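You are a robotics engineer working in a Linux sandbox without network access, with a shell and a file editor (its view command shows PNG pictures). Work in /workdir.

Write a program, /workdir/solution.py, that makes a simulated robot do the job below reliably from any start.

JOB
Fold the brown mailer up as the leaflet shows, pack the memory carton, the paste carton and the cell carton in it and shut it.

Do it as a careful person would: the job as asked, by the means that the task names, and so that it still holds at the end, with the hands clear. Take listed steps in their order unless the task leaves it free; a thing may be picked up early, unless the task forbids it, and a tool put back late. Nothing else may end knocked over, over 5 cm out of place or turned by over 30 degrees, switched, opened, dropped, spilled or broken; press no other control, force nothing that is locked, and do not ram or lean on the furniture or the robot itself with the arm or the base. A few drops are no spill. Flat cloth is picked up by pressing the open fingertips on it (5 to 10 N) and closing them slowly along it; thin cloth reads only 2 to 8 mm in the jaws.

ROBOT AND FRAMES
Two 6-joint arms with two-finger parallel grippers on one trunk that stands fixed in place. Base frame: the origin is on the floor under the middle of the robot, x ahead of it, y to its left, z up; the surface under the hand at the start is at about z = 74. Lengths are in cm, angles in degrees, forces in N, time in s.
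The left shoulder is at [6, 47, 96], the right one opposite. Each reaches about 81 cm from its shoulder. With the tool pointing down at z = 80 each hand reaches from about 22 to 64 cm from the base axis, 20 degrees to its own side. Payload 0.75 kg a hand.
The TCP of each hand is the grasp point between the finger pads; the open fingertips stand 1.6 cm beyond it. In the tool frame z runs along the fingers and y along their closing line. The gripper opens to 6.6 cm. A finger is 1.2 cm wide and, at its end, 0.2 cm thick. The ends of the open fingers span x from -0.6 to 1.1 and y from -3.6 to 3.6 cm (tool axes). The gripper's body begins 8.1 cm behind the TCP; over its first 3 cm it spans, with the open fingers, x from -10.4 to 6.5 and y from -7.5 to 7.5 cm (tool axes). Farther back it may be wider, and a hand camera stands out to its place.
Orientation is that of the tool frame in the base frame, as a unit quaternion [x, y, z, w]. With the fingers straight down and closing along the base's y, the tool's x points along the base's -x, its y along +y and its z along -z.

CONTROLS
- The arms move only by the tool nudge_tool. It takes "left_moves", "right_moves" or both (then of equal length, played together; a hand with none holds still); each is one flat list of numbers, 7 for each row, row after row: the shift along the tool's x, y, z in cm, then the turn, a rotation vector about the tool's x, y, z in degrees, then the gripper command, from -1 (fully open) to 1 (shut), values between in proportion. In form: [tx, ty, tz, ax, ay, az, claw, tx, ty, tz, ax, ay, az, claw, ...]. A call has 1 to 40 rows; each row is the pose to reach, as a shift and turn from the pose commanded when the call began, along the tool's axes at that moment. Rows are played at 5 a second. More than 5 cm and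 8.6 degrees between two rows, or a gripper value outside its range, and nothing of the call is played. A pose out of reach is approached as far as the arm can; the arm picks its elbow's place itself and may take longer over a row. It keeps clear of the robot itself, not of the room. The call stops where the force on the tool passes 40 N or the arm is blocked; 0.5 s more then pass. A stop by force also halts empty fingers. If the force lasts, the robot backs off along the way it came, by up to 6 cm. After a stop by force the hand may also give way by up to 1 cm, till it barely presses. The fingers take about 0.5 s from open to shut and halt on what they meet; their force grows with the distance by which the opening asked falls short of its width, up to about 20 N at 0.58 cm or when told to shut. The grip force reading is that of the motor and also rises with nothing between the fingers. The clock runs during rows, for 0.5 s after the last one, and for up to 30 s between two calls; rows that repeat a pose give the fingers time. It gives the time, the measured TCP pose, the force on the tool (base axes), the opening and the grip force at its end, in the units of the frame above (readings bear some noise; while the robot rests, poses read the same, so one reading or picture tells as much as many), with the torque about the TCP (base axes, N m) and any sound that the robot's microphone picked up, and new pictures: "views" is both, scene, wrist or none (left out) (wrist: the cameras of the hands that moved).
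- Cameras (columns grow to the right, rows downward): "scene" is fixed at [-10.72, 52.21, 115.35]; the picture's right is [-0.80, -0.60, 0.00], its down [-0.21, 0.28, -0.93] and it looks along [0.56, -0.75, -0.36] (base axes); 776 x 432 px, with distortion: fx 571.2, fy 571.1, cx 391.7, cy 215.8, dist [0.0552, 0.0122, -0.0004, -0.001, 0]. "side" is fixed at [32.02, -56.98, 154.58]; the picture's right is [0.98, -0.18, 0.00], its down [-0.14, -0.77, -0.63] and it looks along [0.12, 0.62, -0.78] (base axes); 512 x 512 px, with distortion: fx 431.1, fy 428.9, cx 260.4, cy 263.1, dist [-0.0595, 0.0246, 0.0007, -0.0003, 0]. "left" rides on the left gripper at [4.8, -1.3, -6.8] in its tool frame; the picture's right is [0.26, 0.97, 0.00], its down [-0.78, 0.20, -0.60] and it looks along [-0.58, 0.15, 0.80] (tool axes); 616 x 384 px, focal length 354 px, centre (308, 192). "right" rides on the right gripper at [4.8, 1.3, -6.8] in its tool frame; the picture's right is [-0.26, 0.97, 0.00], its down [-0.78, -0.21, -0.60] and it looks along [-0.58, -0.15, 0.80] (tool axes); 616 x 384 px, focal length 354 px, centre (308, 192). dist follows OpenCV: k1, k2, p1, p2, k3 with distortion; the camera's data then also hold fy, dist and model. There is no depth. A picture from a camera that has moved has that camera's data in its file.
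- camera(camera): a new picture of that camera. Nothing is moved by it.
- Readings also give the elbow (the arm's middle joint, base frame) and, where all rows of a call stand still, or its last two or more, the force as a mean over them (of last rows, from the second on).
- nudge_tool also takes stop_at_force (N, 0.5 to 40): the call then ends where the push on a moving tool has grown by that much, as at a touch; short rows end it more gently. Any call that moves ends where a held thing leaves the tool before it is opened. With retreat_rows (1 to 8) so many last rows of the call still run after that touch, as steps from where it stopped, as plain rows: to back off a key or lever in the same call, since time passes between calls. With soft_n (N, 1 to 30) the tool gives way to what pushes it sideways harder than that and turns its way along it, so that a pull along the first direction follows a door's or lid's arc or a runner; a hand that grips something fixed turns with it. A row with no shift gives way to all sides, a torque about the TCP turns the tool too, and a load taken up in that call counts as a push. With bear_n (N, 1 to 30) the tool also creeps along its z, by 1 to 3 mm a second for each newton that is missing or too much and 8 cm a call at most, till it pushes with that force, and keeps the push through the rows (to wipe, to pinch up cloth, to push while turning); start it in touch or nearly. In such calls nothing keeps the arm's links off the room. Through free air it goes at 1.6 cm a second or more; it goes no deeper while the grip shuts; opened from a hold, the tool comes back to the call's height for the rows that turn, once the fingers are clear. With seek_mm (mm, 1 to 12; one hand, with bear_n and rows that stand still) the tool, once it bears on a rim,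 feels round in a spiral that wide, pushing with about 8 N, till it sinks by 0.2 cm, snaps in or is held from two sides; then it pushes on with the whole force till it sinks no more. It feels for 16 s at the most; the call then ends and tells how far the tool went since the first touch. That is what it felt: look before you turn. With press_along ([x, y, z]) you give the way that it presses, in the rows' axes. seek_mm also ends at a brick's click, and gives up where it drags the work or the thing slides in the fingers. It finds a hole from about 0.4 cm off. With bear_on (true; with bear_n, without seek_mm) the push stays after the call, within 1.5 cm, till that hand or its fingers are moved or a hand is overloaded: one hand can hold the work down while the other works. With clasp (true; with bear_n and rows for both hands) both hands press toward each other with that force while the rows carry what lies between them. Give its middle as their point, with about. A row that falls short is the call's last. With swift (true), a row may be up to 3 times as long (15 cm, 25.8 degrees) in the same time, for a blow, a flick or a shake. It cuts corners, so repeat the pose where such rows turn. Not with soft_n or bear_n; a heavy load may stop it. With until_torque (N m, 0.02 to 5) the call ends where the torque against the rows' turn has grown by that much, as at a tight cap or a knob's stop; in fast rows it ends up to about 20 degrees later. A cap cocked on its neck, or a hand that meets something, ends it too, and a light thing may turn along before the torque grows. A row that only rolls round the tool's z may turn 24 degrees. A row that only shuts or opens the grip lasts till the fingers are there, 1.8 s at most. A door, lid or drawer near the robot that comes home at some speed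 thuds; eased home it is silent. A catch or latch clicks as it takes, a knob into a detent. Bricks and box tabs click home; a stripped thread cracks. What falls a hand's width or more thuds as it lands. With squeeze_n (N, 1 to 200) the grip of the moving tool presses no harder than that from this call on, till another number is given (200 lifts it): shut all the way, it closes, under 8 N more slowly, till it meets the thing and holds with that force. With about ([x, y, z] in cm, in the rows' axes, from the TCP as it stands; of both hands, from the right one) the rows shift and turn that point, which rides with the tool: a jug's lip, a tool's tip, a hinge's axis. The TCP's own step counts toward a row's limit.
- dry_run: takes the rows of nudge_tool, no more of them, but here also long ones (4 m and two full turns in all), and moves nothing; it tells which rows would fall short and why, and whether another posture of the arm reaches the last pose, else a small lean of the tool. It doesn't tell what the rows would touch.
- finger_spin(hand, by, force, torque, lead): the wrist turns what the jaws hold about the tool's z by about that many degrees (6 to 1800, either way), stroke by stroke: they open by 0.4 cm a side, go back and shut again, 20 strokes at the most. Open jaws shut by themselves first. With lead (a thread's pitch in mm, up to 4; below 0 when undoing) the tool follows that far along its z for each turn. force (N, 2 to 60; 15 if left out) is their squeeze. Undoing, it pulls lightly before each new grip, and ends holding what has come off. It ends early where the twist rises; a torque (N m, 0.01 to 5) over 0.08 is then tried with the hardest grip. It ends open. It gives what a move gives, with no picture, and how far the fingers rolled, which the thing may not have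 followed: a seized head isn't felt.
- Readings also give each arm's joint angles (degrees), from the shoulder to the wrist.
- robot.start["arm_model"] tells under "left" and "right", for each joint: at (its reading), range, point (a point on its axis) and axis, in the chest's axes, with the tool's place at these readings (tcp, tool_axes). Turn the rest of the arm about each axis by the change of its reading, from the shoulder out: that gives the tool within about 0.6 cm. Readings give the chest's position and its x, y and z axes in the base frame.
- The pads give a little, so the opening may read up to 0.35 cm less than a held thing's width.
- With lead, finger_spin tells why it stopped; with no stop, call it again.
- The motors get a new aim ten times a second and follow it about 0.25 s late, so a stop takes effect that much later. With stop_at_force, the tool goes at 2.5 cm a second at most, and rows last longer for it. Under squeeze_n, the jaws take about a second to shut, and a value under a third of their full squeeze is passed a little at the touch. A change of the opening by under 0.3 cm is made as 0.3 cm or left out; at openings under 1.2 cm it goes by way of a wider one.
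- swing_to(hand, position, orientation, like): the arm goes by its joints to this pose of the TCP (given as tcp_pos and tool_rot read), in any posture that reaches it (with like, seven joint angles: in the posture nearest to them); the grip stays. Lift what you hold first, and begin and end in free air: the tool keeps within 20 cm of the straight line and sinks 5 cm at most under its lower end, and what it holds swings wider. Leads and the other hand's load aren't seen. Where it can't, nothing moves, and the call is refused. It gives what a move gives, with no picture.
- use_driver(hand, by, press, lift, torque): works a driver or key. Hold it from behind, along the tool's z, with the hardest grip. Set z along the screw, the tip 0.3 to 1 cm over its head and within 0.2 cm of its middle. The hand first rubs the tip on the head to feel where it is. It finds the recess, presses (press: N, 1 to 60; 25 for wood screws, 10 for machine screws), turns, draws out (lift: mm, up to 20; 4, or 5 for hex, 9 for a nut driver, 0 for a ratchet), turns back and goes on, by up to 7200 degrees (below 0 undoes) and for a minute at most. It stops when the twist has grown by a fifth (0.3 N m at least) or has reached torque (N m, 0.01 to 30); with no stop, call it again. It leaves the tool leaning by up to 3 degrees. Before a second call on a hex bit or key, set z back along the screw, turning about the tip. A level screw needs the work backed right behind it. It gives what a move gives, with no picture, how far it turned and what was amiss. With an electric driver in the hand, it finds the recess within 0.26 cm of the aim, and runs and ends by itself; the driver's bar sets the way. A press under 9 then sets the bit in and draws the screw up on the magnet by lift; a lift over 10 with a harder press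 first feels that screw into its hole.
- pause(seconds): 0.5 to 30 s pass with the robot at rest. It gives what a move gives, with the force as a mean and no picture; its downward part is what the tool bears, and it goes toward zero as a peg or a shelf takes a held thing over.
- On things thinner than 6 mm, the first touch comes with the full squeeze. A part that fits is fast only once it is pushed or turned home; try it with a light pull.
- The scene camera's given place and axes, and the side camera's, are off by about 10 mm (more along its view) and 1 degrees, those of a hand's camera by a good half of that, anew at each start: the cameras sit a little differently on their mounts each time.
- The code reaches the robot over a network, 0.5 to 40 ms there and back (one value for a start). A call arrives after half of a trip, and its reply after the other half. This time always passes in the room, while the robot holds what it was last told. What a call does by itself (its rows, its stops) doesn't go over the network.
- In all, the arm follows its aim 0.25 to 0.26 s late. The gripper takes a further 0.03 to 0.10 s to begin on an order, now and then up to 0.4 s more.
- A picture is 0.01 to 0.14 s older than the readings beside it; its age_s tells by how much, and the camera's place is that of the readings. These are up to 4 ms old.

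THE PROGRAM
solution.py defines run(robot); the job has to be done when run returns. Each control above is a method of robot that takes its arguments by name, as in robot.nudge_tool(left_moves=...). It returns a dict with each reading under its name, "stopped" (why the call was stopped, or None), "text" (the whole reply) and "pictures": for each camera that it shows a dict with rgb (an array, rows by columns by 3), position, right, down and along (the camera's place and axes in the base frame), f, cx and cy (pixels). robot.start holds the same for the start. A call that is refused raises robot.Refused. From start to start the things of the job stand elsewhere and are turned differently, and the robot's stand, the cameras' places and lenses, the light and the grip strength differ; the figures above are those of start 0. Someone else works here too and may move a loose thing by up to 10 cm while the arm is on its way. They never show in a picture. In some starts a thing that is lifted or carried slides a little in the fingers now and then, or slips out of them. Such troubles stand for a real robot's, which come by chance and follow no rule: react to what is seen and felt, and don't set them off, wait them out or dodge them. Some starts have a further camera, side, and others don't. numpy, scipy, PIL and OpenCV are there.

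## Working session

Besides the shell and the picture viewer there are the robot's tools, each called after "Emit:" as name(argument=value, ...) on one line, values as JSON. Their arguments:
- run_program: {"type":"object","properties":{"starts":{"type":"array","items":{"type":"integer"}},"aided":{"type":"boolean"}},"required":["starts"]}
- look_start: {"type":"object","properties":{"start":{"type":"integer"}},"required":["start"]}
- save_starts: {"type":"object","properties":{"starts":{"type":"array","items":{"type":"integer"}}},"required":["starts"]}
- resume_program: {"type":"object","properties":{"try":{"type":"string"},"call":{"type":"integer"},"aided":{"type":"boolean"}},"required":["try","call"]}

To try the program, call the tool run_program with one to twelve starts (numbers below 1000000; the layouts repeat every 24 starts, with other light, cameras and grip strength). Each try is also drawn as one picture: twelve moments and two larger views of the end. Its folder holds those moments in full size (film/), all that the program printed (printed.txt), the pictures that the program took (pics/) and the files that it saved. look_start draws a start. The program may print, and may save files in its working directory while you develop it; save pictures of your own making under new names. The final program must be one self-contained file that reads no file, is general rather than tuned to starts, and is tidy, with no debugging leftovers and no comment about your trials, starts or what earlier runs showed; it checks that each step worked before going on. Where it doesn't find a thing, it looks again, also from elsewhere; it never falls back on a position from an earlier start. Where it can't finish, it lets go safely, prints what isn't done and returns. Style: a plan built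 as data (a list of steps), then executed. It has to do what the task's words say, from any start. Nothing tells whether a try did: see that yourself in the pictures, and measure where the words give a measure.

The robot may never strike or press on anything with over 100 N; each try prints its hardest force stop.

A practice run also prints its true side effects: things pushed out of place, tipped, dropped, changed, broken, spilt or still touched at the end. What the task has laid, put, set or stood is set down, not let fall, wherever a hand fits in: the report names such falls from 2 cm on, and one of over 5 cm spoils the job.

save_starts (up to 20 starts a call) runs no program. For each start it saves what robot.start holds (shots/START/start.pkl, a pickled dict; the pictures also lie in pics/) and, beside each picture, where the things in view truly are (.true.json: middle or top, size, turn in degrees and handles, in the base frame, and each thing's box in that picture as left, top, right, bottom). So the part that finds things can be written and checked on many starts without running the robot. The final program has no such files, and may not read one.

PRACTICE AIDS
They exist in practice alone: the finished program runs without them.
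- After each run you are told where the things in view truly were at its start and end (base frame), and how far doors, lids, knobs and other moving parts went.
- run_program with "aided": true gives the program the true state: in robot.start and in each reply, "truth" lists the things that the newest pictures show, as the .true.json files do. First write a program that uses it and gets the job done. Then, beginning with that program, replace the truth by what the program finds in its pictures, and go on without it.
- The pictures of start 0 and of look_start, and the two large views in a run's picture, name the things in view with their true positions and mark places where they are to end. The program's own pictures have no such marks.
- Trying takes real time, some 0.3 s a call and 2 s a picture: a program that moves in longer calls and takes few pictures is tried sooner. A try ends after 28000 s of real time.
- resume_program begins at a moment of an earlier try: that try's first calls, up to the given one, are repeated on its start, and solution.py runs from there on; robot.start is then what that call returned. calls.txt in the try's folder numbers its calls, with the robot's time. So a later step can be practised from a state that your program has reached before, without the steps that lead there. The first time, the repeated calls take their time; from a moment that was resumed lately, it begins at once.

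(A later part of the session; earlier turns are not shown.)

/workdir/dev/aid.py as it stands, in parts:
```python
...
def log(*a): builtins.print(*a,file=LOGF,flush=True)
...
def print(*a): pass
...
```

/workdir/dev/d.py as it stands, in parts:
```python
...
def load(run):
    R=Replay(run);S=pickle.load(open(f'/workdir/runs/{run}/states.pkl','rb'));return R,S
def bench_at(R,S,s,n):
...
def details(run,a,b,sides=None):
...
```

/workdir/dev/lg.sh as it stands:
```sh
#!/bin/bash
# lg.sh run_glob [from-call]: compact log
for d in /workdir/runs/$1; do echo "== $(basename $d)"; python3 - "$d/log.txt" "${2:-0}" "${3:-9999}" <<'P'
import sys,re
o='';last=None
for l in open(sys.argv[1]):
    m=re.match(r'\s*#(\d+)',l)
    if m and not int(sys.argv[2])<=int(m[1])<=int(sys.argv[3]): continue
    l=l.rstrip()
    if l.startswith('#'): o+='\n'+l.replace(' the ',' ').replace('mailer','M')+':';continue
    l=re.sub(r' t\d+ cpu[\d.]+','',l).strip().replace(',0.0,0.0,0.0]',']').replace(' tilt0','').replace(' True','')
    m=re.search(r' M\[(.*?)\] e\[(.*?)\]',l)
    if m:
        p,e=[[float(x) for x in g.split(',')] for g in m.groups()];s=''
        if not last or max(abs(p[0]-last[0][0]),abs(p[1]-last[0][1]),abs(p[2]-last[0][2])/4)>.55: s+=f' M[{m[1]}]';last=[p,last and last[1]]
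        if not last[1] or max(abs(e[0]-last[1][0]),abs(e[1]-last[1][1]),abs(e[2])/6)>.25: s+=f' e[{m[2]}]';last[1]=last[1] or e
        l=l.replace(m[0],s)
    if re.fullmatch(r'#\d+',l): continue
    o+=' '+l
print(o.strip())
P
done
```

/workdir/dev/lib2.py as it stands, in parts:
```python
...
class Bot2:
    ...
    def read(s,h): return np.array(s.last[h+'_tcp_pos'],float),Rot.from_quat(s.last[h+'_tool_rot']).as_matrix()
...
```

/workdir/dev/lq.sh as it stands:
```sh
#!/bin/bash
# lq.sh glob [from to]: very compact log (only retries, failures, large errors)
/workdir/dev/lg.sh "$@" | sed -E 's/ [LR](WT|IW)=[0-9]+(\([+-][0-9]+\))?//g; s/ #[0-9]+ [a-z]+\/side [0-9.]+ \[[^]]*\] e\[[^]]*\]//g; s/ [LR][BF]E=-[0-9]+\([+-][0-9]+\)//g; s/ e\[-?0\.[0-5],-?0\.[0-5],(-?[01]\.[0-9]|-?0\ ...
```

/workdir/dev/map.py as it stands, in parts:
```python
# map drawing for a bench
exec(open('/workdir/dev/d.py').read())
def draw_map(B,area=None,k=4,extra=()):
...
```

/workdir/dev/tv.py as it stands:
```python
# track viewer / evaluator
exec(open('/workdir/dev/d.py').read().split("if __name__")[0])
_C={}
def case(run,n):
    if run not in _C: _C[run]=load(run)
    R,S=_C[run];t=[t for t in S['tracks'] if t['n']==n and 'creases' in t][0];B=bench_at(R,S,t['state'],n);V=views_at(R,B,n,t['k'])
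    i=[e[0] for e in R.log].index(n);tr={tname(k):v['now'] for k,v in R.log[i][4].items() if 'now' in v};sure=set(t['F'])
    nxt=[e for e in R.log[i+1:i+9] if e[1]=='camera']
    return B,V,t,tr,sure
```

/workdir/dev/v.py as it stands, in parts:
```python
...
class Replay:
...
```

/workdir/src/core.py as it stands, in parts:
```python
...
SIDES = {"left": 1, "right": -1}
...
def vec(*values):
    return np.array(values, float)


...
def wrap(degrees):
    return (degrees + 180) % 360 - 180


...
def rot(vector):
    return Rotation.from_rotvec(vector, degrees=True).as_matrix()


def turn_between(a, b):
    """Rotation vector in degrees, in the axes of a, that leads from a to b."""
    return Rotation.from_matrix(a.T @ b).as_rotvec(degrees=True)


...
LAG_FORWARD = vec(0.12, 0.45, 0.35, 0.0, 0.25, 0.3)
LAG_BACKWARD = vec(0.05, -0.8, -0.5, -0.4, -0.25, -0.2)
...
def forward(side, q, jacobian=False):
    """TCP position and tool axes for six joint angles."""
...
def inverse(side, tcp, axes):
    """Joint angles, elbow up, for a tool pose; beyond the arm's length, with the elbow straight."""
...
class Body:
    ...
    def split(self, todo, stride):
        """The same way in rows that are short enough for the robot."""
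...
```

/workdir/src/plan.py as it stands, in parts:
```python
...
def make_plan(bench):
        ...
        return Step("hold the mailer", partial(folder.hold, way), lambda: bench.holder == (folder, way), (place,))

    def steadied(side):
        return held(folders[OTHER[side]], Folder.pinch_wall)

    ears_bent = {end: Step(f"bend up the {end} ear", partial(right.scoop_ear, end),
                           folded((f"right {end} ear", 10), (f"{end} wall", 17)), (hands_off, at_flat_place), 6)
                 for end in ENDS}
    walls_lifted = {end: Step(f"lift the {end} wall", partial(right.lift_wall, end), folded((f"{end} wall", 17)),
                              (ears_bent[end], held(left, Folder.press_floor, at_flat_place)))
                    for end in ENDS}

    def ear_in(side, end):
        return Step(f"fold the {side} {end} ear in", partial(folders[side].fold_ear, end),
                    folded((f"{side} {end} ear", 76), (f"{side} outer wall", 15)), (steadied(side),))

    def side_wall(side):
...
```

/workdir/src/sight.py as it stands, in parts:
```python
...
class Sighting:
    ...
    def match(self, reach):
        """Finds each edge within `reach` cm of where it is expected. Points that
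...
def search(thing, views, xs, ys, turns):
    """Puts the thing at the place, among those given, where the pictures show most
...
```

```bash
cd /workdir; export OMP_NUM_THREADS=1; cat > dev/acts.py <<'E'
# acts.py 'glob' 'what regex' k1,k2: details of the k-th moving calls of each such act
import re,sys
A=sys.argv;sys.argv=['x'];exec(open('/workdir/dev/d.py').read())
import io,contextlib
for d in sorted(glob.glob('/workdir/runs/'+A[1])):
    run=d.split('/')[-1];L=[(int(m[1]),m[2]) for l in open(d+'/log.txt') if (m:=re.match(r'#(\d+) (.*)',l))]
    for (a,w),(b,_) in zip(L,L[1:]):
        if re.search(A[2],w) and b>a+3:
            f=io.StringIO()
            with contextlib.redirect_stdout(f): details(run,a+1,b)
            o=f.getvalue().split('\n');ks=[int(k) for k in A[3].split(',')]
            print(run[-3:],w[:26],' '.join(re.sub(r'^#\d+ M\S+ ','',o[k]) for k in ks if k<len(o)))
E
python3 dev/acts.py '06[79]_*' 'lift the .* side' 2,3 | sed -E 's/w3.0 \[[^]]*\]//g; s/lift the //'
```

```text
101 right side |r6  [-2.8,-22.9,-0.0] F[-1,0,2]  |r7 w3.1 [-2.6,-18.7,1.2] [-2.6,-21.6,0.1] F[3,-7,1] 
101 left side |l6  [-3.0,20.1,1.0] F[-5,5,9]  |l7 w3.1 [-2.9,21.6,0.1] [-2.9,18.7,1.2] F[-5,12,3] 
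103 right side |r6  [-2.8,-23.1,-0.0] F[1,0,6]  |r7 w3.1 [-2.5,-18.7,1.2] [-2.6,-21.6,0.1] F[-5,-8,3] 
103 left side |l6  [-2.7,20.1,1.1] F[2,-1,3]  |l7 w3.1 [-2.9,21.7,0.2] [-2.9,18.8,1.3] F[-4,11,2] 
106 right side |r6  [-2.7,-22.9,0.0] F[1,0,4]  |r7 w3.1 [-2.5,-18.8,1.2] [-2.6,-21.7,0.1] F[-5,-10,1] 
106 left side |l6  [-2.9,19.9,1.0] F[0,1,7]  |l7 w3.1 [-2.9,21.5,0.1] [-2.8,18.6,1.2] F[-7,15,4] 
107 right side |r6  [-2.7,-23.0,-0.0] F[-2,-1,5]  |r7 w3.1 [-2.4,-18.7,1.2] [-2.5,-21.7,0.1] F[-4,-9,4] 
107 left side |l6  [-2.8,20.0,1.0] F[2,0,3]  |l7 w3.1 [-2.8,21.7,-0.0] [-2.7,18.7,1.1] F[-4,10,2] 
109 right side |r6  [-2.7,-23.0,-0.0] F[-2,-1,6]  |r7 w3.1 [-2.5,-18.6,1.2] [-2.6,-21.6,0.1] F[-5,-8,4] 
109 left side |l6  [-2.4,20.2,1.1] F[2,-1,4]  |l7 w3.1 [-2.9,21.7,0.1] [-2.9,18.8,1.2] F[-7,14,5] 
111 right side |r6  [-2.8,-22.9,-0.0] F[-1,-1,6]  |r7 w3.1 [-2.6,-18.7,1.3] [-2.7,-21.6,0.2] F[-6,-9,2] 
111 left side |l6  [-2.7,20.1,0.9] F[-1,-1,3]  |l7 w3.2 [-2.9,21.7,-0.1] [-2.8,18.7,1.1] F[-4,11,3] 
116 right side |r6 w2.9 [-2.6,-20.1,1.1] [-2.6,-22.8,0.1] F[-1,0,6]  |r7 w3.1 [-2.4,-18.7,1.3] [-2.5,-21.6,0.1] F[-6,-10,4] 
116 left side |l6  [-2.1,20.3,1.1] F[-3,3,7]  |l7 w3.2 [-2.6,21.5,0.2] [-2.5,18.6,1.3] F[-2,8,3] 
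t96 right side |r6  [-2.6,-22.7,0.1] F[2,-1,8]  |r7 w3.2 [-2.5,-18.7,1.2] [-2.6,-21.7,0.1] F[-3,-11,2] 
t96 left side |l6  [-2.4,20.1,1.2] F[2,0,10]  |l7 w3.2 [-2.4,21.6,0.2] [-2.4,18.6,1.4] F[-9,15,4] 
t99 right side |r6  [-2.5,-22.7,0.0] F[1,-1,8]  |r7 w3.1 [-2.5,-18.7,1.2] [-2.6,-21.7,0.1] F[-6,-11,2] 
t99 left side |l6  [-2.7,20.1,1.0] F[0,1,9]  |l7 w3.1 [-2.9,21.6,0.1] [-2.9,18.6,1.2] F[-4,10,2] 
121 right side |r6  [-3.1,-22.9,0.1] F[-6,-4,9]  |r7 w3.1 [-2.7,-18.6,1.3] [-2.8,-21.5,0.2] F[-5,-11,3] 
121 left side |l6  [-2.5,20.2,1.1] F[-4,4,7]  |l7 w3.1 [-2.4,21.6,0.1] [-2.4,18.7,1.2] F[-5,11,3] 
122 right side |r6  [-2.5,-23.2,0.0] F[-3,-2,2]  |r7 w3.1 [-2.4,-18.7,1.4] [-2.5,-21.6,0.3] F[-6,-8,2] 
122 right side |r6  [-2.4,-23.2,0.1] F[2,0,4]  |r7 w3.1 [-2.4,-18.5,1.4] [-2.4,-21.3,0.3] F[-7,-8,4] 
122 left side |l6 w2.9 [-2.5,22.8,0.1] [-2.6,20.1,1.1] F[-4,4,12]  |l7 w3.1 [-2.6,21.7,0.2] [-2.6,18.8,1.3] F[-6,14,4] 
124 right side |r6  [-2.2,-23.3,0.6] F[2,0,4]  |r7  [-2.6,-20.6,0.8] F[-5,-2,2] 
124 right side |r6  [-2.7,-23.3,0.3] F[-7,0,2]  |r7  [-2.8,-20.4,0.8] F[-6,-3,3] 
124 right side |r6  [-2.7,-23.3,0.4] F[-1,-1,5]  |r7  [-2.8,-20.5,0.7] F[-6,-2,2] 
126 right side |r6  [-2.9,-22.9,0.0] F[-4,0,6]  |r7 w3.1 [-2.7,-18.7,1.1] [-2.8,-21.6,0.0] F[-4,-8,1] 
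126 left side |l6  [-2.2,20.2,1.1] F[1,0,10]  |l7 w3.1 [-2.7,21.7,0.2] [-2.6,18.7,1.3] F[-9,16,3] 
128 right side |r6  [-2.8,-22.9,0.1] F[0,-1,8]  |r7 w3.2 [-2.6,-18.6,1.2] [-2.6,-21.6,0.1] F[-5,-9,3] 
128 left side |l6  [-2.2,20.2,1.1] F[-2,2,8]  |l7 w3.2 [-2.4,21.5,0.1] [-2.4,18.5,1.2] F[-5,11,4] 
129 right side |r6  [-2.9,-23.0,-0.0] F[0,-1,9]  |r7 w3.1 [-2.7,-18.7,1.1] [-2.8,-21.6,0.0] F[-2,-8,0] 
129 left side |l6  [-2.5,20.3,1.1] F[3,-1,9]  |l7 w3.1 [-2.6,21.6,0.1] [-2.5,18.7,1.2] F[-9,15,5] 
132 right side |r6  [-2.6,-22.8,-0.0] F[-1,0,4]  |r7 w3.1 [-2.4,-18.8,1.2] [-2.4,-21.7,0.1] F[-5,-10,4] 
132 left side |l6  [-2.8,20.1,1.1] F[1,0,9]  |l7 w3.1 [-2.8,21.7,0.2] [-2.8,18.8,1.3] F[-9,16,4] 
134 right side |r6  [-2.6,-23.0,0.0] F[3,-1,8]  |r7 w3.1 [-2.4,-18.8,1.1] [-2.5,-21.8,0.0] F[-2,-9,0] 
134 left side |l6  [-2.5,20.4,1.1] F[1,-1,5]  |l7 w3.1 [-2.7,21.6,0.2] [-2.7,18.7,1.2] F[-4,10,3] 
136 right side |r6  [-2.7,-22.8,-0.0] F[0,-2,8]  |r7 w3.1 [-2.3,-18.7,1.1] [-2.4,-21.6,0.0] F[-1,-10,2] 
136 left side |l6  [-2.7,20.5,1.0] F[-6,6,8]  |l7 w3.1 [-2.7,21.6,0.1] [-2.7,18.7,1.2] F[-5,11,3] 
138 right side |r6  [-2.8,-23.1,0.0] F[0,1,6]  |r7 w3.1 [-2.5,-18.8,1.2] [-2.6,-21.7,0.1] F[-8,-9,2] 
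138 left side |l6  [-2.7,20.1,1.1] F[2,-1,4]  |l7 w3.1 [-3.0,21.6,0.0] [-2.9,18.7,1.1] F[-6,13,2] 
139 right side |r6  [-2.6,-22.9,0.0] F[1,0,4]  |r7 w3.1 [-2.4,-18.6,1.2] [-2.4,-21.5,0.1] F[-6,-9,4] 
139 left side |l6  [-2.6,20.1,1.1] F[1,-1,6]  |l7 w3.1 [-2.5,21.7,0.1] [-2.5,18.7,1.2] F[-5,12,2] 
139 left side |l6  [-2.6,20.2,1.1] F[0,0,3]  |l7 w3.1 [-2.8,21.2,0.3] [-2.8,18.3,1.4] F[-4,10,4] 
```

```bash
cd /workdir; export OMP_NUM_THREADS=1; cat > dev/lag.py <<'E'
exec(open('/workdir/dev/v.py').read())
def calls(run):
    R=Replay(run);e=R.log[0][3];rd=lambda e,h:(vec(*e[h+'_tcp_pos']),Rotation.from_quat(e[h+'_tool_rot']).as_matrix())
    cmd={h:rd(e,h) for h in SIDES};dr={h:np.zeros(6) for h in SIDES};out=[]
    for n,name,k,e,T in R.log[1:]:
        if name!='nudge_tool': continue
        for h in SIDES:
            if h+'_moves' not in k: continue
            rows=np.reshape(k[h+'_moves'],(-1,7));o,F=cmd[h];last=inverse(h,o,F);still=0
            for r in rows:
                p=(o+F@r[:3],F@rot(r[3:6]));q=inverse(h,*p);dr[h]=np.clip(dr[h]+wrap(q-last)/.1,-1,1);still=still+1 if np.abs(q-last).max()<.01 else 0;last=q
            cmd[h]=p
            out.append(dict(n=n,h=h,q=q,err=wrap(inverse(h,*rd(e,h))-q),dr=dr[h].copy(),still=still,tcp=p[0],axes=p[1],read=rd(e,h),stop=e['stopped'],F=e[h+'_wrist_force'],rows=len(rows)))
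        if e['stopped']: cmd={h:rd(e,h) for h in SIDES}
    return out
if __name__=='__main__':
    D={d.split('/')[-1]:calls(d.split('/')[-1]) for d in sorted(glob.glob('/workdir/runs/06[79]_*'))};pickle.dump(D,open('/tmp/LAG.pkl','wb'))
    for run,C in D.items():
        o=run[-3:]
        for h in SIDES:
            c=[x for x in C if x['h']==h and x['tcp'][2]>86 and x['still']>=2 and not x['stop']];E=np.array([x['err'] for x in c]);d=np.array([x['dr'] for x in c])
            o+=' | '+' '.join(f"{np.median(E[d[:,j]>.9,j]):5.2f}/{np.median(E[d[:,j]<-.9,j]):5.2f}" for j in(0,1,2,3,4))
        print(o)
E
python3 dev/lag.py 2>/dev/null
```

```text
101 | -0.24/-0.02 -0.30/ 1.10 -0.39/ 0.31  0.08/ 0.42 -0.01/ 0.33 | -0.20/-0.00 -0.43/ 0.52 -0.11/ 0.63  0.18/ 0.58 -0.19/ 0.29
103 | -0.30/-0.06 -0.76/ 0.72 -0.11/ 0.80  0.31/ 0.73 -0.11/ 0.22 | -0.10/ 0.17 -0.21/ 0.77 -0.36/ 0.30 -0.51/-0.06 -0.12/ 0.20
106 | -0.16/-0.05 -0.40/ 1.02 -0.21/ 0.27  0.30/ 0.69 -0.16/ 0.45 | -0.10/ 0.07 -0.45/ 0.60 -0.23/ 0.39  0.01/ 0.29 -0.13/ 0.19
107 | -0.15/-0.04 -0.45/ 0.96 -0.12/ 0.48  0.35/ 0.73 -0.14/ 0.15 | -0.14/ 0.13 -0.32/ 0.88 -0.41/ 0.34 -0.18/ 0.08  0.11/ 0.40
109 | -0.18/-0.02 -0.73/ 0.66 -0.05/ 0.61  0.29/ 0.52 -0.19/ 0.25 | -0.19/ 0.06 -0.18/ 0.90 -0.44/ 0.10 -0.25/ 0.13  0.07/ 0.45
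111 | -0.26/-0.08 -0.71/ 0.66  0.08/ 0.79  0.49/ 0.88 -0.44/-0.17 | -0.13/ 0.05 -0.16/ 0.79 -0.45/ 0.45 -0.20/ 0.09 -0.06/ 0.32
116 | -0.14/ 0.09 -0.27/ 1.14 -0.33/ 0.26 -0.28/ 0.09  0.04/ 0.27 | -0.28/-0.09 -0.45/ 0.67 -0.14/ 0.56  0.32/ 0.71 -0.06/ 0.24
t96 | -0.25/ 0.03 -0.49/ 0.88 -0.30/ 0.38 -0.12/ 0.50 -0.09/ 0.13 | -0.18/ 0.02 -0.34/ 0.78 -0.14/ 0.51  0.40/ 0.76 -0.18/ 0.29
t97 | -0.11/-0.10  0.01/ 0.82 -0.35/ 0.24 -0.29/ 0.15  0.03/ 0.32 | -0.21/ 0.09 -0.69/ 0.76  0.31/ 0.63  0.38/ 0.86 -0.10/ 0.20
t99 | -0.26/ 0.03 -0.43/ 0.97 -0.27/ 0.52 -0.05/ 0.20 -0.06/ 0.40 | -0.18/ 0.09 -0.46/ 0.73 -0.11/ 0.75  0.42/ 0.69 -0.24/-0.09
121 | -0.08/ 0.06 -0.27/ 1.16 -0.50/ 0.26 -0.40/-0.05  0.07/ 0.35 | -0.34/-0.01 -0.47/ 0.65 -0.12/ 0.72  0.53/ 0.86 -0.08/ 0.25
122 | -0.26/-0.09 -0.45/ 0.91 -0.18/ 0.59  0.38/ 0.61 -0.23/ 0.23 | -0.43/-13.75 -0.78/ 0.22 18.79/ 0.81 -0.03/21.80 -0.34/-22.43
124 | -0.19/-0.00 -0.66/ 0.91 -0.19/ 0.73  0.08/ 0.44 -0.49/ 0.14 | -0.13/ 0.12 -0.44/ 0.66 -0.36/ 0.52 -0.11/ 0.32 -0.28/ 0.20
126 | -1.00/ 0.10 -0.64/ 0.96 -0.29/ 0.48 -0.27/ 0.30 -0.25/ 0.46 | -0.32/-0.07 -0.40/ 0.73  0.14/ 0.81  0.41/ 0.66 -0.31/-0.02
128 | -0.05/ 0.02 -0.61/ 1.07 -0.39/ 0.16 -0.04/ 0.03 -0.13/ 0.13 | -0.23/-0.18 -0.58/ 0.52  0.10/ 0.78  0.65/ 0.89 -0.14/ 0.28
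129 | -0.23/ 0.09 -0.46/ 0.76 -0.09/ 0.43  0.10/ 0.47 -0.04/ 0.26 | -0.02/ 0.19 -0.23/ 0.73 -0.21/ 0.34 -0.01/ 0.22 -0.08/ 0.22
132 | -0.14/ 0.05 -0.29/ 1.00 -0.37/ 0.17  0.03/ 0.28  0.00/ 0.27 | -0.35/-0.17 -0.41/ 0.65 -0.16/ 0.66  0.50/ 0.78 -0.08/ 0.22
134 |  0.01/ 0.08 -0.57/ 0.76 -0.15/ 0.52 -0.53/-0.25 -0.18/ 0.09 | -0.12/ 0.03 -0.44/ 0.63  0.03/ 0.74 -0.29/ 0.20 -0.19/ 0.16
136 | -0.22/ 0.06 -0.31/ 1.05 -0.44/ 0.42 -0.52/-0.02  0.11/ 0.55 | -0.34/-0.02 -0.26/ 0.96 -0.14/ 0.51  0.57/ 0.94  0.02/ 0.37
138 | -0.32/-0.09 -0.48/ 0.78 -0.11/ 0.49  0.57/ 0.91 -0.10/ 0.36 | -0.24/ 0.01 -0.22/ 0.94 -0.52/ 0.35 -0.28/ 0.01 -0.00/ 0.40
139 | -0.15/ 0.04 -0.56/ 0.87 -0.28/ 0.41 -0.07/ 0.34 -0.16/ 0.30 | -0.18/ 0.09 -0.26/ 0.85 -0.29/ 0.28  0.13/ 0.47 -0.01/ 0.20
141 | -0.07/ 0.25  0.04/ 1.35 -0.01/ 0.60 -1.17/-0.85 -0.22/ 0.12 | -0.14/ 0.17 -0.19/ 0.87 -0.47/ 0.31 -0.26/ 0.18  0.04/ 0.28
```

```bash
cd /workdir; export OMP_NUM_THREADS=1; cat > /tmp/a.py <<'E'
exec(open('/workdir/dev/v.py').read())
from scipy.optimize import least_squares
D=pickle.load(open('/tmp/LAG.pkl','rb'))
def lag(d,s=1): return (LAG_FORWARD+LAG_BACKWARD+d*s*(LAG_FORWARD-LAG_BACKWARD))/2
for run,C in D.items():
    first=min([x['n'] for x in C if x['stop']]+[999]);o=run[-3:]+f' {first}'
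    R=Replay(run);e=R.log[0][3]
    for h in SIDES:
        c=[x for x in C if x['h']==h and x['tcp'][2]>80 and x['still']>=1 and x['n']<first and np.abs(x['err']).max()<2.5];p0=vec(*e[h+'_tcp_pos'])
        def res(p,rigid=True):
            Rr=rot(p[3:6]) if rigid else np.eye(3);o=[]
            for x in c:
                q=inverse(h,p0+Rr@(x['tcp']-p0)+p[:3]*rigid,Rr@x['axes'])-lag(x['dr'],p[6])+(0 if rigid else p[:6])
                t,a=forward(h,q);o.append(np.r_[t-x['read'][0],turn_between(a,x['read'][1])*.3])
            return np.ravel(o)
        r0=res(vec(0,0,0,0,0,0,1));f=least_squares(res,vec(0,0,0,0,0,0,1),loss='soft_l1',f_scale=.2);g=least_squares(res,vec(0,0,0,0,0,0,1),loss='soft_l1',f_scale=.2,args=(False,))
        o+=f" | n{len(c)} {np.abs(r0).mean():.2f} {np.abs(f.fun).mean():.2f} {np.abs(g.fun).mean():.2f} {f.x.round(1).tolist()}".replace(', ',',')
    print(o)
E
python3 /tmp/a.py; python3 - <<'E'
import pickle
L=pickle.load(open('/workdir/runs/069_start141/rec.pkl','rb'))
for i in (0,1): print({k:v for k,v in L[i][3].items() if k in('left_tcp_pos','left_tool_rot','left_joint angles','time_s')})
print(L[1][3]['text'][:900])
E
```

```text
101 999 | n55 0.12 0.10 0.10 [0.1,-0.0,-0.1,0.1,0.3,-0.1,1.1] | n86 0.09 0.08 0.07 [-0.1,-0.0,-0.0,-0.1,-0.1,0.1,0.9]
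103 999 | n40 0.08 0.07 0.07 [-0.1,0.1,0.1,-0.2,0.1,-0.1,1.1] | n73 0.13 0.10 0.11 [0.1,0.1,0.0,-0.5,0.0,0.0,1.0]
106 999 | n57 0.12 0.10 0.11 [0.1,-0.0,-0.0,-0.2,0.4,-0.0,1.1] | n101 0.12 0.11 0.11 [-0.0,0.0,0.0,-0.0,-0.2,0.1,0.8]
107 999 | n52 0.12 0.10 0.10 [0.0,0.0,0.0,-0.2,0.3,-0.1,1.0] | n97 0.12 0.11 0.11 [0.0,0.0,-0.0,-0.2,-0.1,0.0,0.9]
109 999 | n62 0.11 0.10 0.10 [-0.1,0.0,0.1,-0.2,0.2,-0.0,1.0] | n93 0.15 0.13 0.13 [0.1,0.0,-0.0,-0.3,0.2,-0.0,0.9]
111 393 | n36 0.11 0.08 0.08 [-0.1,0.0,-0.0,-0.2,0.3,-0.0,1.2] | n48 0.10 0.08 0.09 [0.1,0.1,-0.0,-0.4,0.1,0.0,0.9]
116 999 | n48 0.12 0.09 0.09 [0.1,-0.1,-0.1,0.3,0.1,-0.1,1.1] | n80 0.09 0.08 0.08 [-0.1,-0.0,0.0,0.1,-0.1,0.1,0.9]
t96 999 | n63 0.12 0.11 0.11 [0.0,-0.0,-0.0,0.1,0.1,-0.1,1.0] | n88 0.15 0.14 0.13 [-0.0,0.1,0.0,0.1,0.0,-0.0,1.0]
t97 999 | n25 0.09 0.07 0.07 [0.1,0.0,-0.0,0.3,0.1,0.0,1.1] | n22 0.10 0.07 0.07 [-0.2,-0.0,0.1,0.3,0.1,0.2,0.9]
t99 999 | n63 0.16 0.15 0.15 [0.0,0.0,-0.1,0.1,0.1,-0.2,1.1] | n60 0.09 0.08 0.07 [-0.1,0.1,0.0,0.1,-0.1,0.0,1.0]
121 999 | n48 0.10 0.07 0.07 [0.1,-0.1,-0.1,0.4,0.1,-0.1,1.1] | n71 0.11 0.10 0.09 [-0.1,0.1,0.0,0.1,-0.0,0.1,1.1]
122 999 | n102 0.09 0.07 0.08 [-0.0,0.0,-0.0,-0.2,0.2,-0.2,1.1] | n69 0.12 0.09 0.10 [0.0,-0.0,0.1,-0.5,-0.3,0.1,1.0]
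124 999 | n38 0.08 0.07 0.07 [-0.0,-0.0,-0.1,-0.0,0.0,-0.0,1.2] | n56 0.08 0.07 0.07 [-0.0,0.1,0.0,-0.2,-0.1,0.1,1.0]
126 999 | n60 0.16 0.14 0.14 [0.1,0.1,-0.0,0.2,-0.0,-0.0,1.3] | n52 0.07 0.06 0.06 [-0.1,0.0,0.0,0.1,-0.0,0.1,0.9]
128 386 | n37 0.09 0.07 0.07 [0.1,-0.0,-0.1,0.2,-0.1,-0.2,1.2] | n48 0.09 0.07 0.06 [-0.2,0.0,0.1,0.2,0.1,0.0,1.0]
129 999 | n44 0.10 0.09 0.09 [-0.1,0.0,-0.0,-0.0,0.3,0.0,1.0] | n70 0.11 0.09 0.08 [-0.1,0.1,-0.1,-0.2,0.0,0.2,0.8]
132 999 | n140 0.08 0.07 0.07 [0.0,-0.0,-0.0,0.1,0.2,-0.1,1.1] | n210 0.10 0.08 0.08 [-0.0,-0.0,0.1,0.3,0.1,-0.0,0.9]
134 79 | n13 0.10 0.07 0.08 [-0.0,-0.0,-0.0,-0.1,0.2,-0.1,1.3] | n11 0.09 0.08 0.07 [-0.1,0.0,-0.0,-0.0,0.3,0.1,1.0]
136 517 | n47 0.12 0.09 0.08 [0.1,-0.0,-0.1,0.4,0.0,-0.1,1.1] | n64 0.10 0.08 0.08 [-0.0,-0.0,0.0,0.2,0.3,0.1,0.9]
138 999 | n50 0.10 0.07 0.08 [-0.1,0.0,0.1,-0.4,0.3,-0.1,1.0] | n81 0.11 0.10 0.09 [0.1,-0.0,-0.0,-0.3,0.3,0.1,1.0]
139 999 | n56 0.08 0.08 0.08 [-0.0,-0.0,0.0,-0.0,0.0,-0.1,1.1] | n75 0.11 0.10 0.10 [0.0,0.1,-0.0,-0.0,0.1,0.1,1.0]
141 999 | n35 0.29 0.08 0.09 [0.1,0.3,0.4,1.3,-0.1,-0.2,1.1] | n39 0.09 0.08 0.08 [0.1,0.1,-0.0,-0.3,0.1,0.2,1.0]
{'time_s': 0.0, 'left_tcp_pos': [39.67, 59.78, 93.37], 'left_tool_rot': [-0.002, 1.0, -0.005, -0.013], 'left_joint angles': [-20.8, 6.0, 0.0, 107.4, 0.0, 68.3, -20.7]}
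{'time_s': 3.7, 'left_tcp_pos': [38.84, 12.83, 99.11], 'left_tool_rot': [0.004, 0.999, 0.014, 0.045], 'left_joint angles': [48.2, 21.8, 0.0, 73.3, -4.9, 82.7, 48.3]}
time_s: 3.7
left_tcp_pos: [38.84, 12.83, 99.11]
left_tool_rot: [0.004, 0.999, 0.014, 0.045]
left_wrist_force: [-7.3, 7.9, -4.1]
left_mean force: [-8.01, 8.2, -3.2]
left_wrist_torque: [-0.19, -0.07, -0.03]
left_grip_width: 6.59
left_gripper_force: 0.1
left_joint angles: [48.2, 21.8, 0.0, 73.3, -4.9, 82.7, 48.3]
left_elbow: [17.09, 34.59, 121.61]
right_tcp_pos: [39.38, -33.14, 99.53]
right_tool_rot: [-0.001, 0.999, -0.002, 0.044]
right_wrist_force: [0.9, -0.6, 5.2]
right_mean force: [1.3, -0.06, 4.72]
right_wrist_torque: [-0.02, 0.29, -0.01]
right_grip_width: 6.59
right_gripper_force: 0.2
right_joint angles: [23.8, -1.2, 0.0, 104.1, -2.4, 72.7, 24.3]
right_elbow: [10.9, -44.9, 126.11]
left joints allow a turn about the tool's z of: [220.0, -120.0]
right joints allow a turn about the tool's z of: [150.0, -200.0]
chest position: [-0.01, -0.01, 96.0]
chest axes: [[1.0, 0.0, 0.0], [0.0, 1.0, 0
```

```bash
cd /workdir; export OMP_NUM_THREADS=1; dev/lq.sh '069_start122' 520 | cut -c1-330; dev/lq.sh '069_start13[489]' 530 | cut -c1-300;  dev/lq.sh '069_start121' 540
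```

```text
== 069_start122
#528 M[41.0,-10.0,0.0] L=1 T=58(-21)
#528 bend tuck: #539 L=-1 T=61(-23)
#539 bend tuck: #541 FAILED out of reach #547 L=?(-0) T=?(58)
#555 shut lid: #569 M[35.9,-13.0,5.0] L=8 T=67(-4)
#569 bring M to its place: #572 M[34.1,-3.8,-3.0] L=12 T=72(-11) #572 FAILED the mailer has been moved #578 T=72(-10)
#578 bring M to its place: #581 M[32.5,-11.8,7.0] e[0.6,-0.9,-0.5] T=74(-12) #581 FAILED the mailer has been moved #587 T=74(-9)
#587 bring M to its place: #590 M[30.2,-2.8,-3.0] T=79(-6) #590 FAILED the mailer has been moved
#596 bring M to its place: #599 M[28.4,-10.9,5.0] e[0.5,-0.7,-0.2] #599 FAILED the mailer has been moved
#605 bring M to its place: #608 M[25.5,-2.7,-14.0] e[3.4,-8.2,19.1] tilt8 BW=91 L=17(-3) the mailer isn't where it should be #608 FAILED the mailer isn't where it should be #614 L=11 T=76
#614 bring M to its place: #617 M[24.9,-10.4,0.0] e[1.1,7.7,-14.9] tilt26 L=14 the mailer isn't where it should be #617 FAILED the mailer isn't where it should be #623 e[1.1,7.7,-14.9] tilt26 the mailer isn't where it should be #645 e[1.1,7.7,-14.9] tilt26 the mailer isn't where it should be
#645 bring M to its place: #648 e[1.0,7.9,-14.9] tilt27 the mailer isn't where it should be #648 FAILED the mailer isn't where it should be #654 e[1.0,7.9,-14.9] tilt27 the mailer isn't where it should be #676 e[1.0,7.9,-14.9] tilt27 the mailer isn't where it should be
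#676 bring M to its place: #679 e[1.0,7.9,-14.9] tilt27 the mailer isn't where it should be #679 FAILED the mailer isn't where it should be #685 e[1.0,7.9,-14.9] tilt27 the mailer isn't where it should be #707 e[1.0,7.9,-14.9] tilt27 the mailer isn't where it should be
#707 bring M to its place: #710 e[1.0,7.9,-14.9] tilt27 the mailer isn't where it should be #710 FAILED the mailer isn't where it should be #716 e[1.0,7.9,-14.9] tilt27 the mailer isn't where it should be #738 e[1.0,7.9,-14.9] tilt27 the mailer isn't where it should be #743 e[1.0,7.9,-14.9] tilt27 the mailer isn't where it shoul
#765 NOT DONE shut lid:
== 069_start134
#537 M[41.0,-9.4,3.0] Lw=96
#547 bend tuck: #558 L=2 T=57
#558 shut lid: #572 M[38.5,-10.7,-15.0] L=?(88) T=?(92)
#572 END:
== 069_start138
#532 M[41.1,-10.0,0.0] e[0.4,0.7,0.5] tilt1
#532 bend right wing in: #542 Rw=?(96)
#542 hold M: #547 Rw=97
#554 bend left wing in: #564 Lw=94
#575 bend tuck: #587 L=-0 T=58
#587 shut lid: #602 M[39.1,-11.0,-10.0] L=92(-5) T=88(+3)
#602 press lid home: #614 L=92(-5)
#614 press lid home: #626 L=92(-5)
#626 press lid home: #638 L=92(-5) #644 L=92(-5)
#644 NOT DONE press lid home:
== 069_start139
#535 cell 0.93 [39.3,-5.9,363.0,9.7,0.1,12.0] tilt11 #538 M[42.0,-10.2,3.0] LOW=90 #549 cell 0.96 [42.3,-5.4,362.8,0.3,0.0,0.0]
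#552 hold M: #562 tilt1
#562 bend right wing in: #572 Rw=?(95)
#572 hold M: #577 Rw=96 #584 tilt1
#584 bend left wing in: #594 Lw=96
#605 bend tuck: #617 L=0 T=58
#617 shut lid: #632 M[39.8,-11.3,-9.0] BW=91 L=92 T=88(-4)
#632 END:
== 069_start121
#542 M[40.8,-9.6,2.0] tilt1
#542 bend left wing in: #552 Lw=97
#563 bend tuck: #575 L=2 T=57(-3)
#575 shut lid: #590 L=92 T=88(+4)
#590 END:
```

```bash
cd /workdir; export OMP_NUM_THREADS=1; python3 dev/d.py 069_start122 548 571 l; for s in "134 559 568" "138 588 597" "139 618 627" "121 576 585"; do set -- $s; echo $1; python3 dev/d.py 069_start$1 $2 $3 l; done
```

```text
#548 M41.0,-9.9,1 RBE=90 Rw=95 ROW=90 RWT=81 RIW=98 BW=89 LIW=96 T=60 RFE=89 LWT=83 FW=90 LBE=89 LOW=90 LFE=89 Lw=95 |l19 w5.8 [-4.5,13.1,8.9] [1.3,12.8,8.9] F[-6,6,3] 
#551 M41.0,-10.2,1 |l2 w5.8 [-4.8,9.7,5.2] [1.0,9.4,5.1] F[-6,8,4] 
#552 M41.0,-10.3,1 |l8 w5.8 [-6.1,11.4,0.7] [-0.4,10.7,0.7] F[0,1,3] 
#556 M41.0,-10.3,1 |l0 w5.8 [-6.2,11.5,0.6] [-0.4,10.7,0.6] F[0,1,2] |r11 w4.1 [1.8,0.2,23.0] [5.9,0.2,23.0] F[-12,-12,-4] 
#557 M39.6,-10.4,0 BW=91 L=6 T=136 |l0 w5.8 [-5.0,11.5,0.5] [0.8,10.8,0.5] F[0,1,2] |r15 w4.2 [0.6,-0.1,11.7] [4.8,-0.1,11.7] F[12,10,1] 
#558 M38.7,-10.4,0 L=2 T=143 |l0 w5.8 [-4.1,11.5,0.5] [1.7,10.8,0.5] F[-1,2,2] |r4 w3.6 [1.5,-0.1,11.5] [5.1,-0.1,11.5] F[12,10,-2] 
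#559 M36.9,-10.3,-2 L=30 T=134 |l0 w5.8 [-2.7,11.3,0.4] [3.1,10.8,0.4] F[-1,2,2] |r10 w3.7 [0.9,0.0,6.8] [3.8,0.0,9.1] F[2,0,8] 
#560 M34.0,-10.2,2 L=12 T=88 |l0 w5.8 [0.9,11.3,0.4] [6.7,10.4,0.4] F[-2,3,2] |r5 w6.6 [-1.4,0.4,6.9] [5.2,0.1,7.6] F[-5,-6,2] 
#561 M34.0,-10.2,2 |l9 w5.8 [2.1,10.3,11.8] [7.9,9.8,11.7] F[0,-1,-6] 
#562 M34.0,-10.1,2 |l21 w6.6 [4.9,23.8,14.1] [0.3,19.5,16.4] F[7,-8,-4] 
#563 M34.0,-10.1,2,t4 L=17 T=94 |l0 w6.6 [4.8,23.8,14.2] [0.3,19.6,16.4] F[7,-7,-2] |r8 w6.6 [-0.9,0.7,6.7] [5.6,0.3,7.5] F[2,1,28] 
#564 M34.0,-10.1,2,t3 |l0 w6.6 [4.8,23.9,14.2] [0.2,19.6,16.4] F[5,-5,-2] 
#565 M34.0,-10.1,3 L=7 T=68 |l0 w6.6 [5.2,23.8,14.2] [0.6,19.6,16.4] F[5,-5,-3] |r7 w6.6 [-0.8,0.3,14.5] [5.7,-0.1,15.4] F[1,2,-6] 
#566 M35.9,-13.0,5 |l0 w6.6 [4.4,26.7,14.3] [-0.4,22.7,16.5] F[4,-5,-2] |r13 w6.6 [-2.8,-15.2,19.0] [0.9,-19.9,16.5] F[9,1,-2] 
#570 M34.1,-3.8,-3 L=12 T=72 |l0 w6.6 [3.0,18.0,14.5] [-1.2,13.3,16.7] F[2,-1,-1] |r14 w4.0 [-4.9,-7.7,13.2] [-1.0,-7.2,13.2] F[-5,-5,3] 
134
#559 M41.0,-9.5,2 FW=90 BW=90 LOW=90 LFE=90 LBE=90 LIW=94 ROW=90 LWT=85 RFE=89 RBE=89 RWT=84 RIW=95 Rw=94 T=57 Lw=96 |l0 w5.8 [-4.0,8.7,6.5] [1.8,8.7,6.6] F[1,2,18] |r12 w4.0 [1.3,0.1,23.0] [5.3,0.1,23.0] F[-14,-13,-5] 
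#560 M41.0,-9.5,2 L=19 T=125 |l0 w5.8 [-4.0,8.7,6.5] [1.8,8.7,6.6] F[1,1,17] |r13 w4.2 [-1.0,-0.4,12.0] [3.2,-0.3,12.1] F[11,11,5] 
#561 M40.9,-9.5,2 L=22 T=129 |l0 w5.8 [-3.9,8.7,6.5] [1.9,8.7,6.6] F[1,2,17] |r4 w3.7 [-0.8,-0.4,11.9] [2.9,-0.4,11.9] F[8,5,1] 
#562 M40.7,-9.7,1 L=68 T=124 |l0 w5.8 [-3.8,8.8,6.4] [1.9,8.9,6.6] F[0,1,15] |r10 w3.7 [-3.5,-0.2,6.4] [-0.6,-0.2,8.6] F[1,1,5] 
#563 M38.2,-10.7,-14 L=75 T=101 |l0 w5.8 [-3.9,9.1,6.2] [1.6,10.6,6.3] F[2,0,14] |r5 w6.6 [-5.3,-0.7,6.7] [1.0,1.1,7.5] F[-1,-9,3] 
#564 M38.1,-10.7,-14 |l9 w5.8 [-3.9,10.0,15.1] [1.7,11.6,15.1] F[2,0,-6] 
#565 M38.1,-10.7,-14 |l21 w6.6 [-5.1,23.6,16.7] [-8.1,18.3,19.1] F[10,-5,-3] 
#566 M37.9,-10.7,-14 L=92 T=88 |l0 w6.6 [-5.0,23.7,16.7] [-7.9,18.4,19.1] F[9,-4,-2] |r8 w6.6 [-5.6,-0.6,5.6] [0.7,1.0,6.3] F[0,1,23] 
#567 M37.9,-10.7,-14 |l0 w6.6 [-5.0,23.8,16.8] [-8.0,18.4,19.1] F[7,-4,-3] 
#568 M38.5,-10.7,-15 |l0 w6.6 [-6.0,23.5,16.8] [-8.9,18.1,19.2] F[6,-3,-3] |r7 w6.6 [-5.5,-0.8,14.2] [0.7,1.2,15.1] F[0,1,-6] 
138
#588 M41.2,-10.2,0 LFE=90 FW=90 RBE=89 ROW=90 BW=89 RWT=85 RIW=94 RFE=89 Rw=97 LBE=90 LOW=90 LWT=82 LIW=97 Lw=94 T=58 |l0 w5.8 [-4.0,8.5,6.6] [1.8,8.4,6.8] F[-1,2,19] |r12 w4.1 [1.7,-0.1,23.3] [5.8,-0.0,23.2] F[-13,-13,-5] 
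#589 M41.2,-10.2,0 BW=91 Rw=95 L=17 T=127 |l0 w5.8 [-4.0,8.5,6.6] [1.8,8.3,6.8] F[-1,2,18] |r15 w4.2 [-0.9,-0.5,12.0] [3.3,-0.5,12.0] F[11,11,4] 
#590 M41.1,-10.3,0 L=19 T=131 |l0 w5.8 [-3.9,8.6,6.6] [1.9,8.4,6.7] F[0,3,18] |r4 w3.7 [-0.6,-0.4,11.9] [3.1,-0.4,11.9] F[10,9,2] 
#591 M41.0,-10.3,0 L=68 T=127 |l0 w5.8 [-3.8,8.6,6.6] [2.0,8.5,6.7] F[0,2,19] |r10 w3.6 [-3.4,-0.4,6.3] [-0.5,-0.4,8.6] F[2,1,6] 
#592 M39.4,-11.0,-10 L=78 T=100 |l0 w5.8 [-3.8,8.8,6.4] [1.9,9.7,6.6] F[0,2,17] |r5 w6.6 [-6.2,-0.6,6.7] [0.2,0.5,7.4] F[-2,-9,3] 
#593 M39.4,-11.0,-10 |l9 w5.8 [-4.0,9.7,15.0] [1.7,10.8,14.9] F[0,0,-7] 
#594 M39.4,-11.0,-10 |l21 w6.6 [-4.8,23.2,16.7] [-8.2,18.2,19.2] F[10,-6,-2] 
#595 M38.9,-11.1,-10 L=92 T=88 |l0 w6.6 [-4.4,23.5,16.7] [-7.7,18.4,19.2] F[9,-6,-3] |r8 w6.5 [-6.3,-0.4,5.6] [0.1,0.5,6.3] F[-1,-1,27] 
#596 M39.0,-11.1,-10 |l0 w6.6 [-4.6,23.5,16.7] [-7.9,18.4,19.2] F[7,-5,-3] 
#597 M39.1,-11.0,-10 |l0 w6.6 [-4.6,23.4,16.7] [-8.0,18.3,19.2] F[7,-4,-2] |r7 w6.6 [-5.6,-0.4,14.4] [0.8,0.8,15.3] F[0,1,-6] 
139
#618 M42.1,-10.4,2 RBE=90 Rw=96 RWT=81 ROW=90 RIW=98 BW=90 RFE=90 T=58 FW=90 LBE=90 Lw=96 LOW=90 LFE=90 LWT=79 LIW=100 |l0 w5.8 [-4.0,8.5,6.5] [1.8,8.4,6.7] F[1,2,19] |r11 w4.1 [1.5,-0.1,22.8] [5.6,-0.0,22.8] F[-13,-12,-4] 
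#619 M42.1,-10.4,2 BW=91 L=17 T=125 |l0 w5.8 [-4.0,8.5,6.5] [1.8,8.4,6.7] F[0,2,19] |r15 w4.2 [-0.9,-0.3,12.1] [3.2,-0.3,12.2] F[13,10,4] 
#620 M42.1,-10.4,2 L=20 T=129 |l0 w5.8 [-4.0,8.5,6.5] [1.8,8.4,6.7] F[1,1,19] |r4 w3.7 [-0.8,-0.3,12.0] [2.9,-0.3,12.1] F[13,10,3] 
#621 M42.0,-10.5,2 L=66 T=124 |l0 w5.8 [-3.9,8.6,6.5] [1.9,8.5,6.7] F[0,1,18] |r10 w3.7 [-3.6,-0.1,6.5] [-0.7,-0.2,8.8] F[1,1,6] 
#622 M40.1,-11.3,-10 L=72 T=103 |l0 w5.8 [-3.9,8.8,6.3] [1.8,9.8,6.4] F[1,1,17] |r5 w6.6 [-5.8,-0.6,6.9] [0.6,0.6,7.7] F[-1,-9,4] 
#623 M40.0,-11.3,-10 L=74 |l9 w5.8 [-3.7,9.6,15.0] [1.9,10.8,15.0] F[2,-1,-6] 
#624 M40.0,-11.3,-10 |l21 w6.6 [-5.1,24.0,16.6] [-8.4,18.9,19.1] F[10,-5,-3] 
#625 M39.6,-11.4,-9 L=92 T=88 |l0 w6.6 [-4.3,24.3,16.6] [-7.8,19.3,19.1] F[10,-7,-3] |r8 w6.5 [-6.2,-0.3,5.5] [0.2,0.7,6.2] F[0,1,20] 
#626 M39.6,-11.3,-9 |l0 w6.6 [-4.4,24.2,16.7] [-7.8,19.2,19.1] F[7,-4,-2] 
#627 M39.8,-11.3,-9 |l0 w6.6 [-4.6,24.2,16.7] [-8.0,19.2,19.1] F[6,-4,-2] |r7 w6.5 [-5.5,-0.4,14.4] [0.9,0.9,15.3] F[1,1,-6] 
121
#576 M40.9,-9.7,2 RFE=90 FW=90 ROW=90 RWT=82 RIW=97 LFE=90 RBE=89 BW=90 LOW=90 LWT=85 LBE=90 Rw=96 LIW=94 T=57 Lw=97 |l0 w5.8 [-3.9,8.6,6.5] [1.8,8.3,6.7] F[-2,4,18] |r11 w3.9 [1.6,0.0,23.4] [5.5,0.0,23.3] F[-7,-7,-2] 
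#577 M40.9,-9.7,2 L=18 T=124 Lw=95 |l0 w5.8 [-3.9,8.6,6.5] [1.8,8.3,6.7] F[-1,3,19] |r15 w4.1 [-0.9,-0.2,12.4] [3.3,-0.1,12.5] F[11,11,5] 
#578 M40.8,-9.7,2 L=22 T=127 |l0 w5.8 [-3.9,8.6,6.5] [1.9,8.3,6.7] F[-2,2,19] |r4 w3.6 [-0.8,-0.2,12.2] [2.9,-0.2,12.3] F[14,12,2] 
#579 M40.8,-9.8,2 L=67 T=123 |l0 w5.8 [-3.8,8.7,6.5] [1.9,8.5,6.7] F[-1,2,18] |r10 w3.6 [-3.6,-0.0,6.7] [-0.7,-0.1,8.9] F[1,3,5] 
#580 M40.5,-9.9,0 L=80 T=98 |l0 w5.8 [-3.8,8.7,6.5] [1.9,8.7,6.7] F[-1,2,19] |r5 w6.6 [-8.1,-0.0,6.9] [-1.5,0.1,7.7] F[-5,-9,3] 
#581 M40.5,-9.9,0 |l9 w5.8 [-3.7,9.5,14.9] [2.0,9.6,14.8] F[0,0,-6] 
#582 M40.5,-9.9,0 |l21 w6.6 [-1.3,23.1,16.5] [-5.5,18.6,19.0] F[8,-8,-3] 
#583 M40.3,-10.1,0 L=92 T=88 |l0 w6.6 [-1.2,23.3,16.5] [-5.4,18.9,19.0] F[7,-7,-1] |r8 w6.6 [-8.3,0.2,5.6] [-1.8,0.3,6.3] F[-2,-1,18] 
#584 M40.3,-10.1,0 |l0 w6.6 [-1.2,23.4,16.5] [-5.4,18.9,19.0] F[5,-5,-2] 
#585 M40.3,-10.0,0 |l0 w6.6 [-1.2,23.3,16.6] [-5.4,18.8,19.0] F[5,-4,-2] |r7 w6.6 [-7.4,-0.1,14.5] [-0.9,0.2,15.5] F[0,2,-5] 
```

```bash
cd /workdir; export OMP_NUM_THREADS=1; python3 - <<'E'
import pickle
for r,ns in (('122',(541,)),('136',(516,517)),('134',(79,)),('128',(386,))):
    L=pickle.load(open(f'/workdir/runs/069_start{r}/rec.pkl','rb'))
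    for n in ns: print(r,n,L[n][3]['stopped'],'||',[l for l in L[n][3]['text'].split('\n') if not l.startswith(('left_','right_','chest','time','left joints','right joints'))])
E
cat dev/te.py
```

```text
122 541 None || ["right hand out of reach, approached as far as the arm can: row 1 (row 1: the arm can't take that pose from this posture; short by 0.7 cm and 5.0 degrees)"]
136 516 None || ['left hand out of reach, approached as far as the arm can: row 1 (row 1: the arm would meet the other arm; short by 3.1 cm and 8.0 degrees)']
136 517 stopped in row 2 (left hand): the arm was blocked (arm near the other arm); the commanded pose is now the measured one || ['stops so far: 1', 'stopped in row 2 (left hand): the arm was blocked (arm near the other arm); the commanded pose is now the measured one']
134 79 stopped in row 2 (right hand): the force on the tool passed its limit at 40 N (the readings are from after the stop); the commanded pose is now the measured one || ['stops so far: 1, the hardest at 40 N', 'stopped in row 2 (right hand): the force on the tool passed its limit at 40 N (the readings are from after the stop); the commanded pose is now the measured one']
128 386 stopped in row 2 (right hand): the force on the tool passed its limit at 40 N (the readings are from after the stop) (hand on the other arm); the commanded pose is now the measured one || ['stops so far: 1, the hardest at 40 N', 'stopped in row 2 (right hand): the force on the tool passed its limit at 40 N (the readings are from after the stop) (hand on the other arm); the commanded pose is now the measured one']
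# tracker evaluation on recorded runs: te.py [-s: no side camera] [-a: all tracks] globs
exec(open('/workdir/dev/tv.py').read())
def either(a): return [dict(zip(a,c)) for c in product(*a.values())]
def expect(oc):
    cs=list(oc[0]);c=cs[0] if cs else ''
    if not cs or len(oc)>3 or len(oc)>1 and len(cs)!=3: return oc
    if len(cs)==3 and 'outer' in c: return [dict(zip(cs,a)) for a in((90,85,95),(70,60,70),(47,53,44),(40,25,20),(25,5,10))]
    if 'ear' in c: return either({c:(17,0)}) if len(cs)==1 else either({c:(92,65,35,5),cs[1]:(70,85) if 'back' in c else(88,)})
    if 'outer' in c: return either({c:(32,16,0)})
    if 'wing' in c: return either({c:(98,75,50,25,0)})
    if c=='tuck': return either({"tuck":(55,30,5),"lid":(0,15)})
    if c=='lid': return [{"lid":90,"tuck":89},*either({"lid":(78,62,45,28,10),"tuck":(95,60)})]
    if oc[0][c]==28: return either({c:(27,14,0),cs[1]:(24,5)})
    if c=='back wall': return either({c:(86,72,58,43,28),'lid':(0,20),**{e:(0,) for e in cs[2:]}})
    return either({c:(84,65,46,28),cs[1]:(0,)})
def cases(pats,every=False):
    for p in pats:
        for d in sorted(glob.glob('/workdir/runs/'+p)):
            if os.path.exists(d+'/states.pkl'):
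                for t in pickle.load(open(d+'/states.pkl','rb'))['tracks']:
                    if 'outcomes' in t and(t['creases'] or every): yield os.path.basename(d),t['n']
def prep(run,n,noside=False):
    for k in list(_C):
        if k!=run: del _C[k]
    B,V,t,tr,sure=case(run,n)
    if noside: V=[v for v in V if v.picture['rgb'].shape[0]!=512]
    for c in CREASES:
        if c in tr and c not in t['creases']: B.folds[c]=tr[c]+np.clip(B.folds[c]-tr[c],-3,3)
    t=dict(t,outcomes=expect(t['outcomes']))
    return B,V,t,tr,sure
def ev(a):
    B,V,t,tr,sure=prep(*a,'-s' in sys.argv);m=B.mailer;t0=time.process_time();o=''
    for c in CREASES:
        if abs(tr.get(c,0))<5 and c not in t['creases'] and c not in('lid',): m.folds[c]=0
    if '-m' in sys.argv:
        r=np.random.default_rng(a[1]);m.place[:3]+=(*heading(r.uniform(0,360))[:2]*r.uniform(3,10),r.uniform(-25,25))
    try: B.outcomes=t['outcomes'];B.track(V)
    except Failed as e: o='FAILED'
    sh=share([Sighting(v,m,B.cartons.values()) for v in V])
    E={c:(tr[c],m.folds[c]-tr[c]) for c in CREASES if c in sure};d=m.place[:3]-t['place'][:3]
    return a,t['creases'],E,d,sh,o,time.process_time()-t0
if __name__=='__main__' and sys.argv[0].endswith('te.py'):
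    from multiprocessing import Pool
    C=list(cases([a for a in sys.argv[1:] if a[0]!='-'],'-a' in sys.argv))[::2 if '-m' in sys.argv else 1]
    with Pool(2) as P: D=P.map(ev,C,chunksize=6)
    for a,cs,E,d,sh,o,cpu in D:
        bad=[f"{short(c)}{'*'*(c in cs)}={v:.0f}({e:+.0f})" for c,(v,e) in E.items() if abs(e)>(6 if c in cs else 8)]
        if bad or o or sh<.72 or abs(d[:2]).max()>.4: print(a[0][:3],a[0][9:],a[1],*bad,d.round(1),f'sh{sh:.2f}',o)
    W=np.array([e for a,cs,E,*_ in D for c,(v,e) in E.items() if c in cs])
    print(len(D),'rms worked',np.sqrt((W**2).mean()).round(1),'share',np.percentile([d[4] for d in D],(0,5,25,50)),'cpu',np.mean([d[6] for d in D]).round(1))
```

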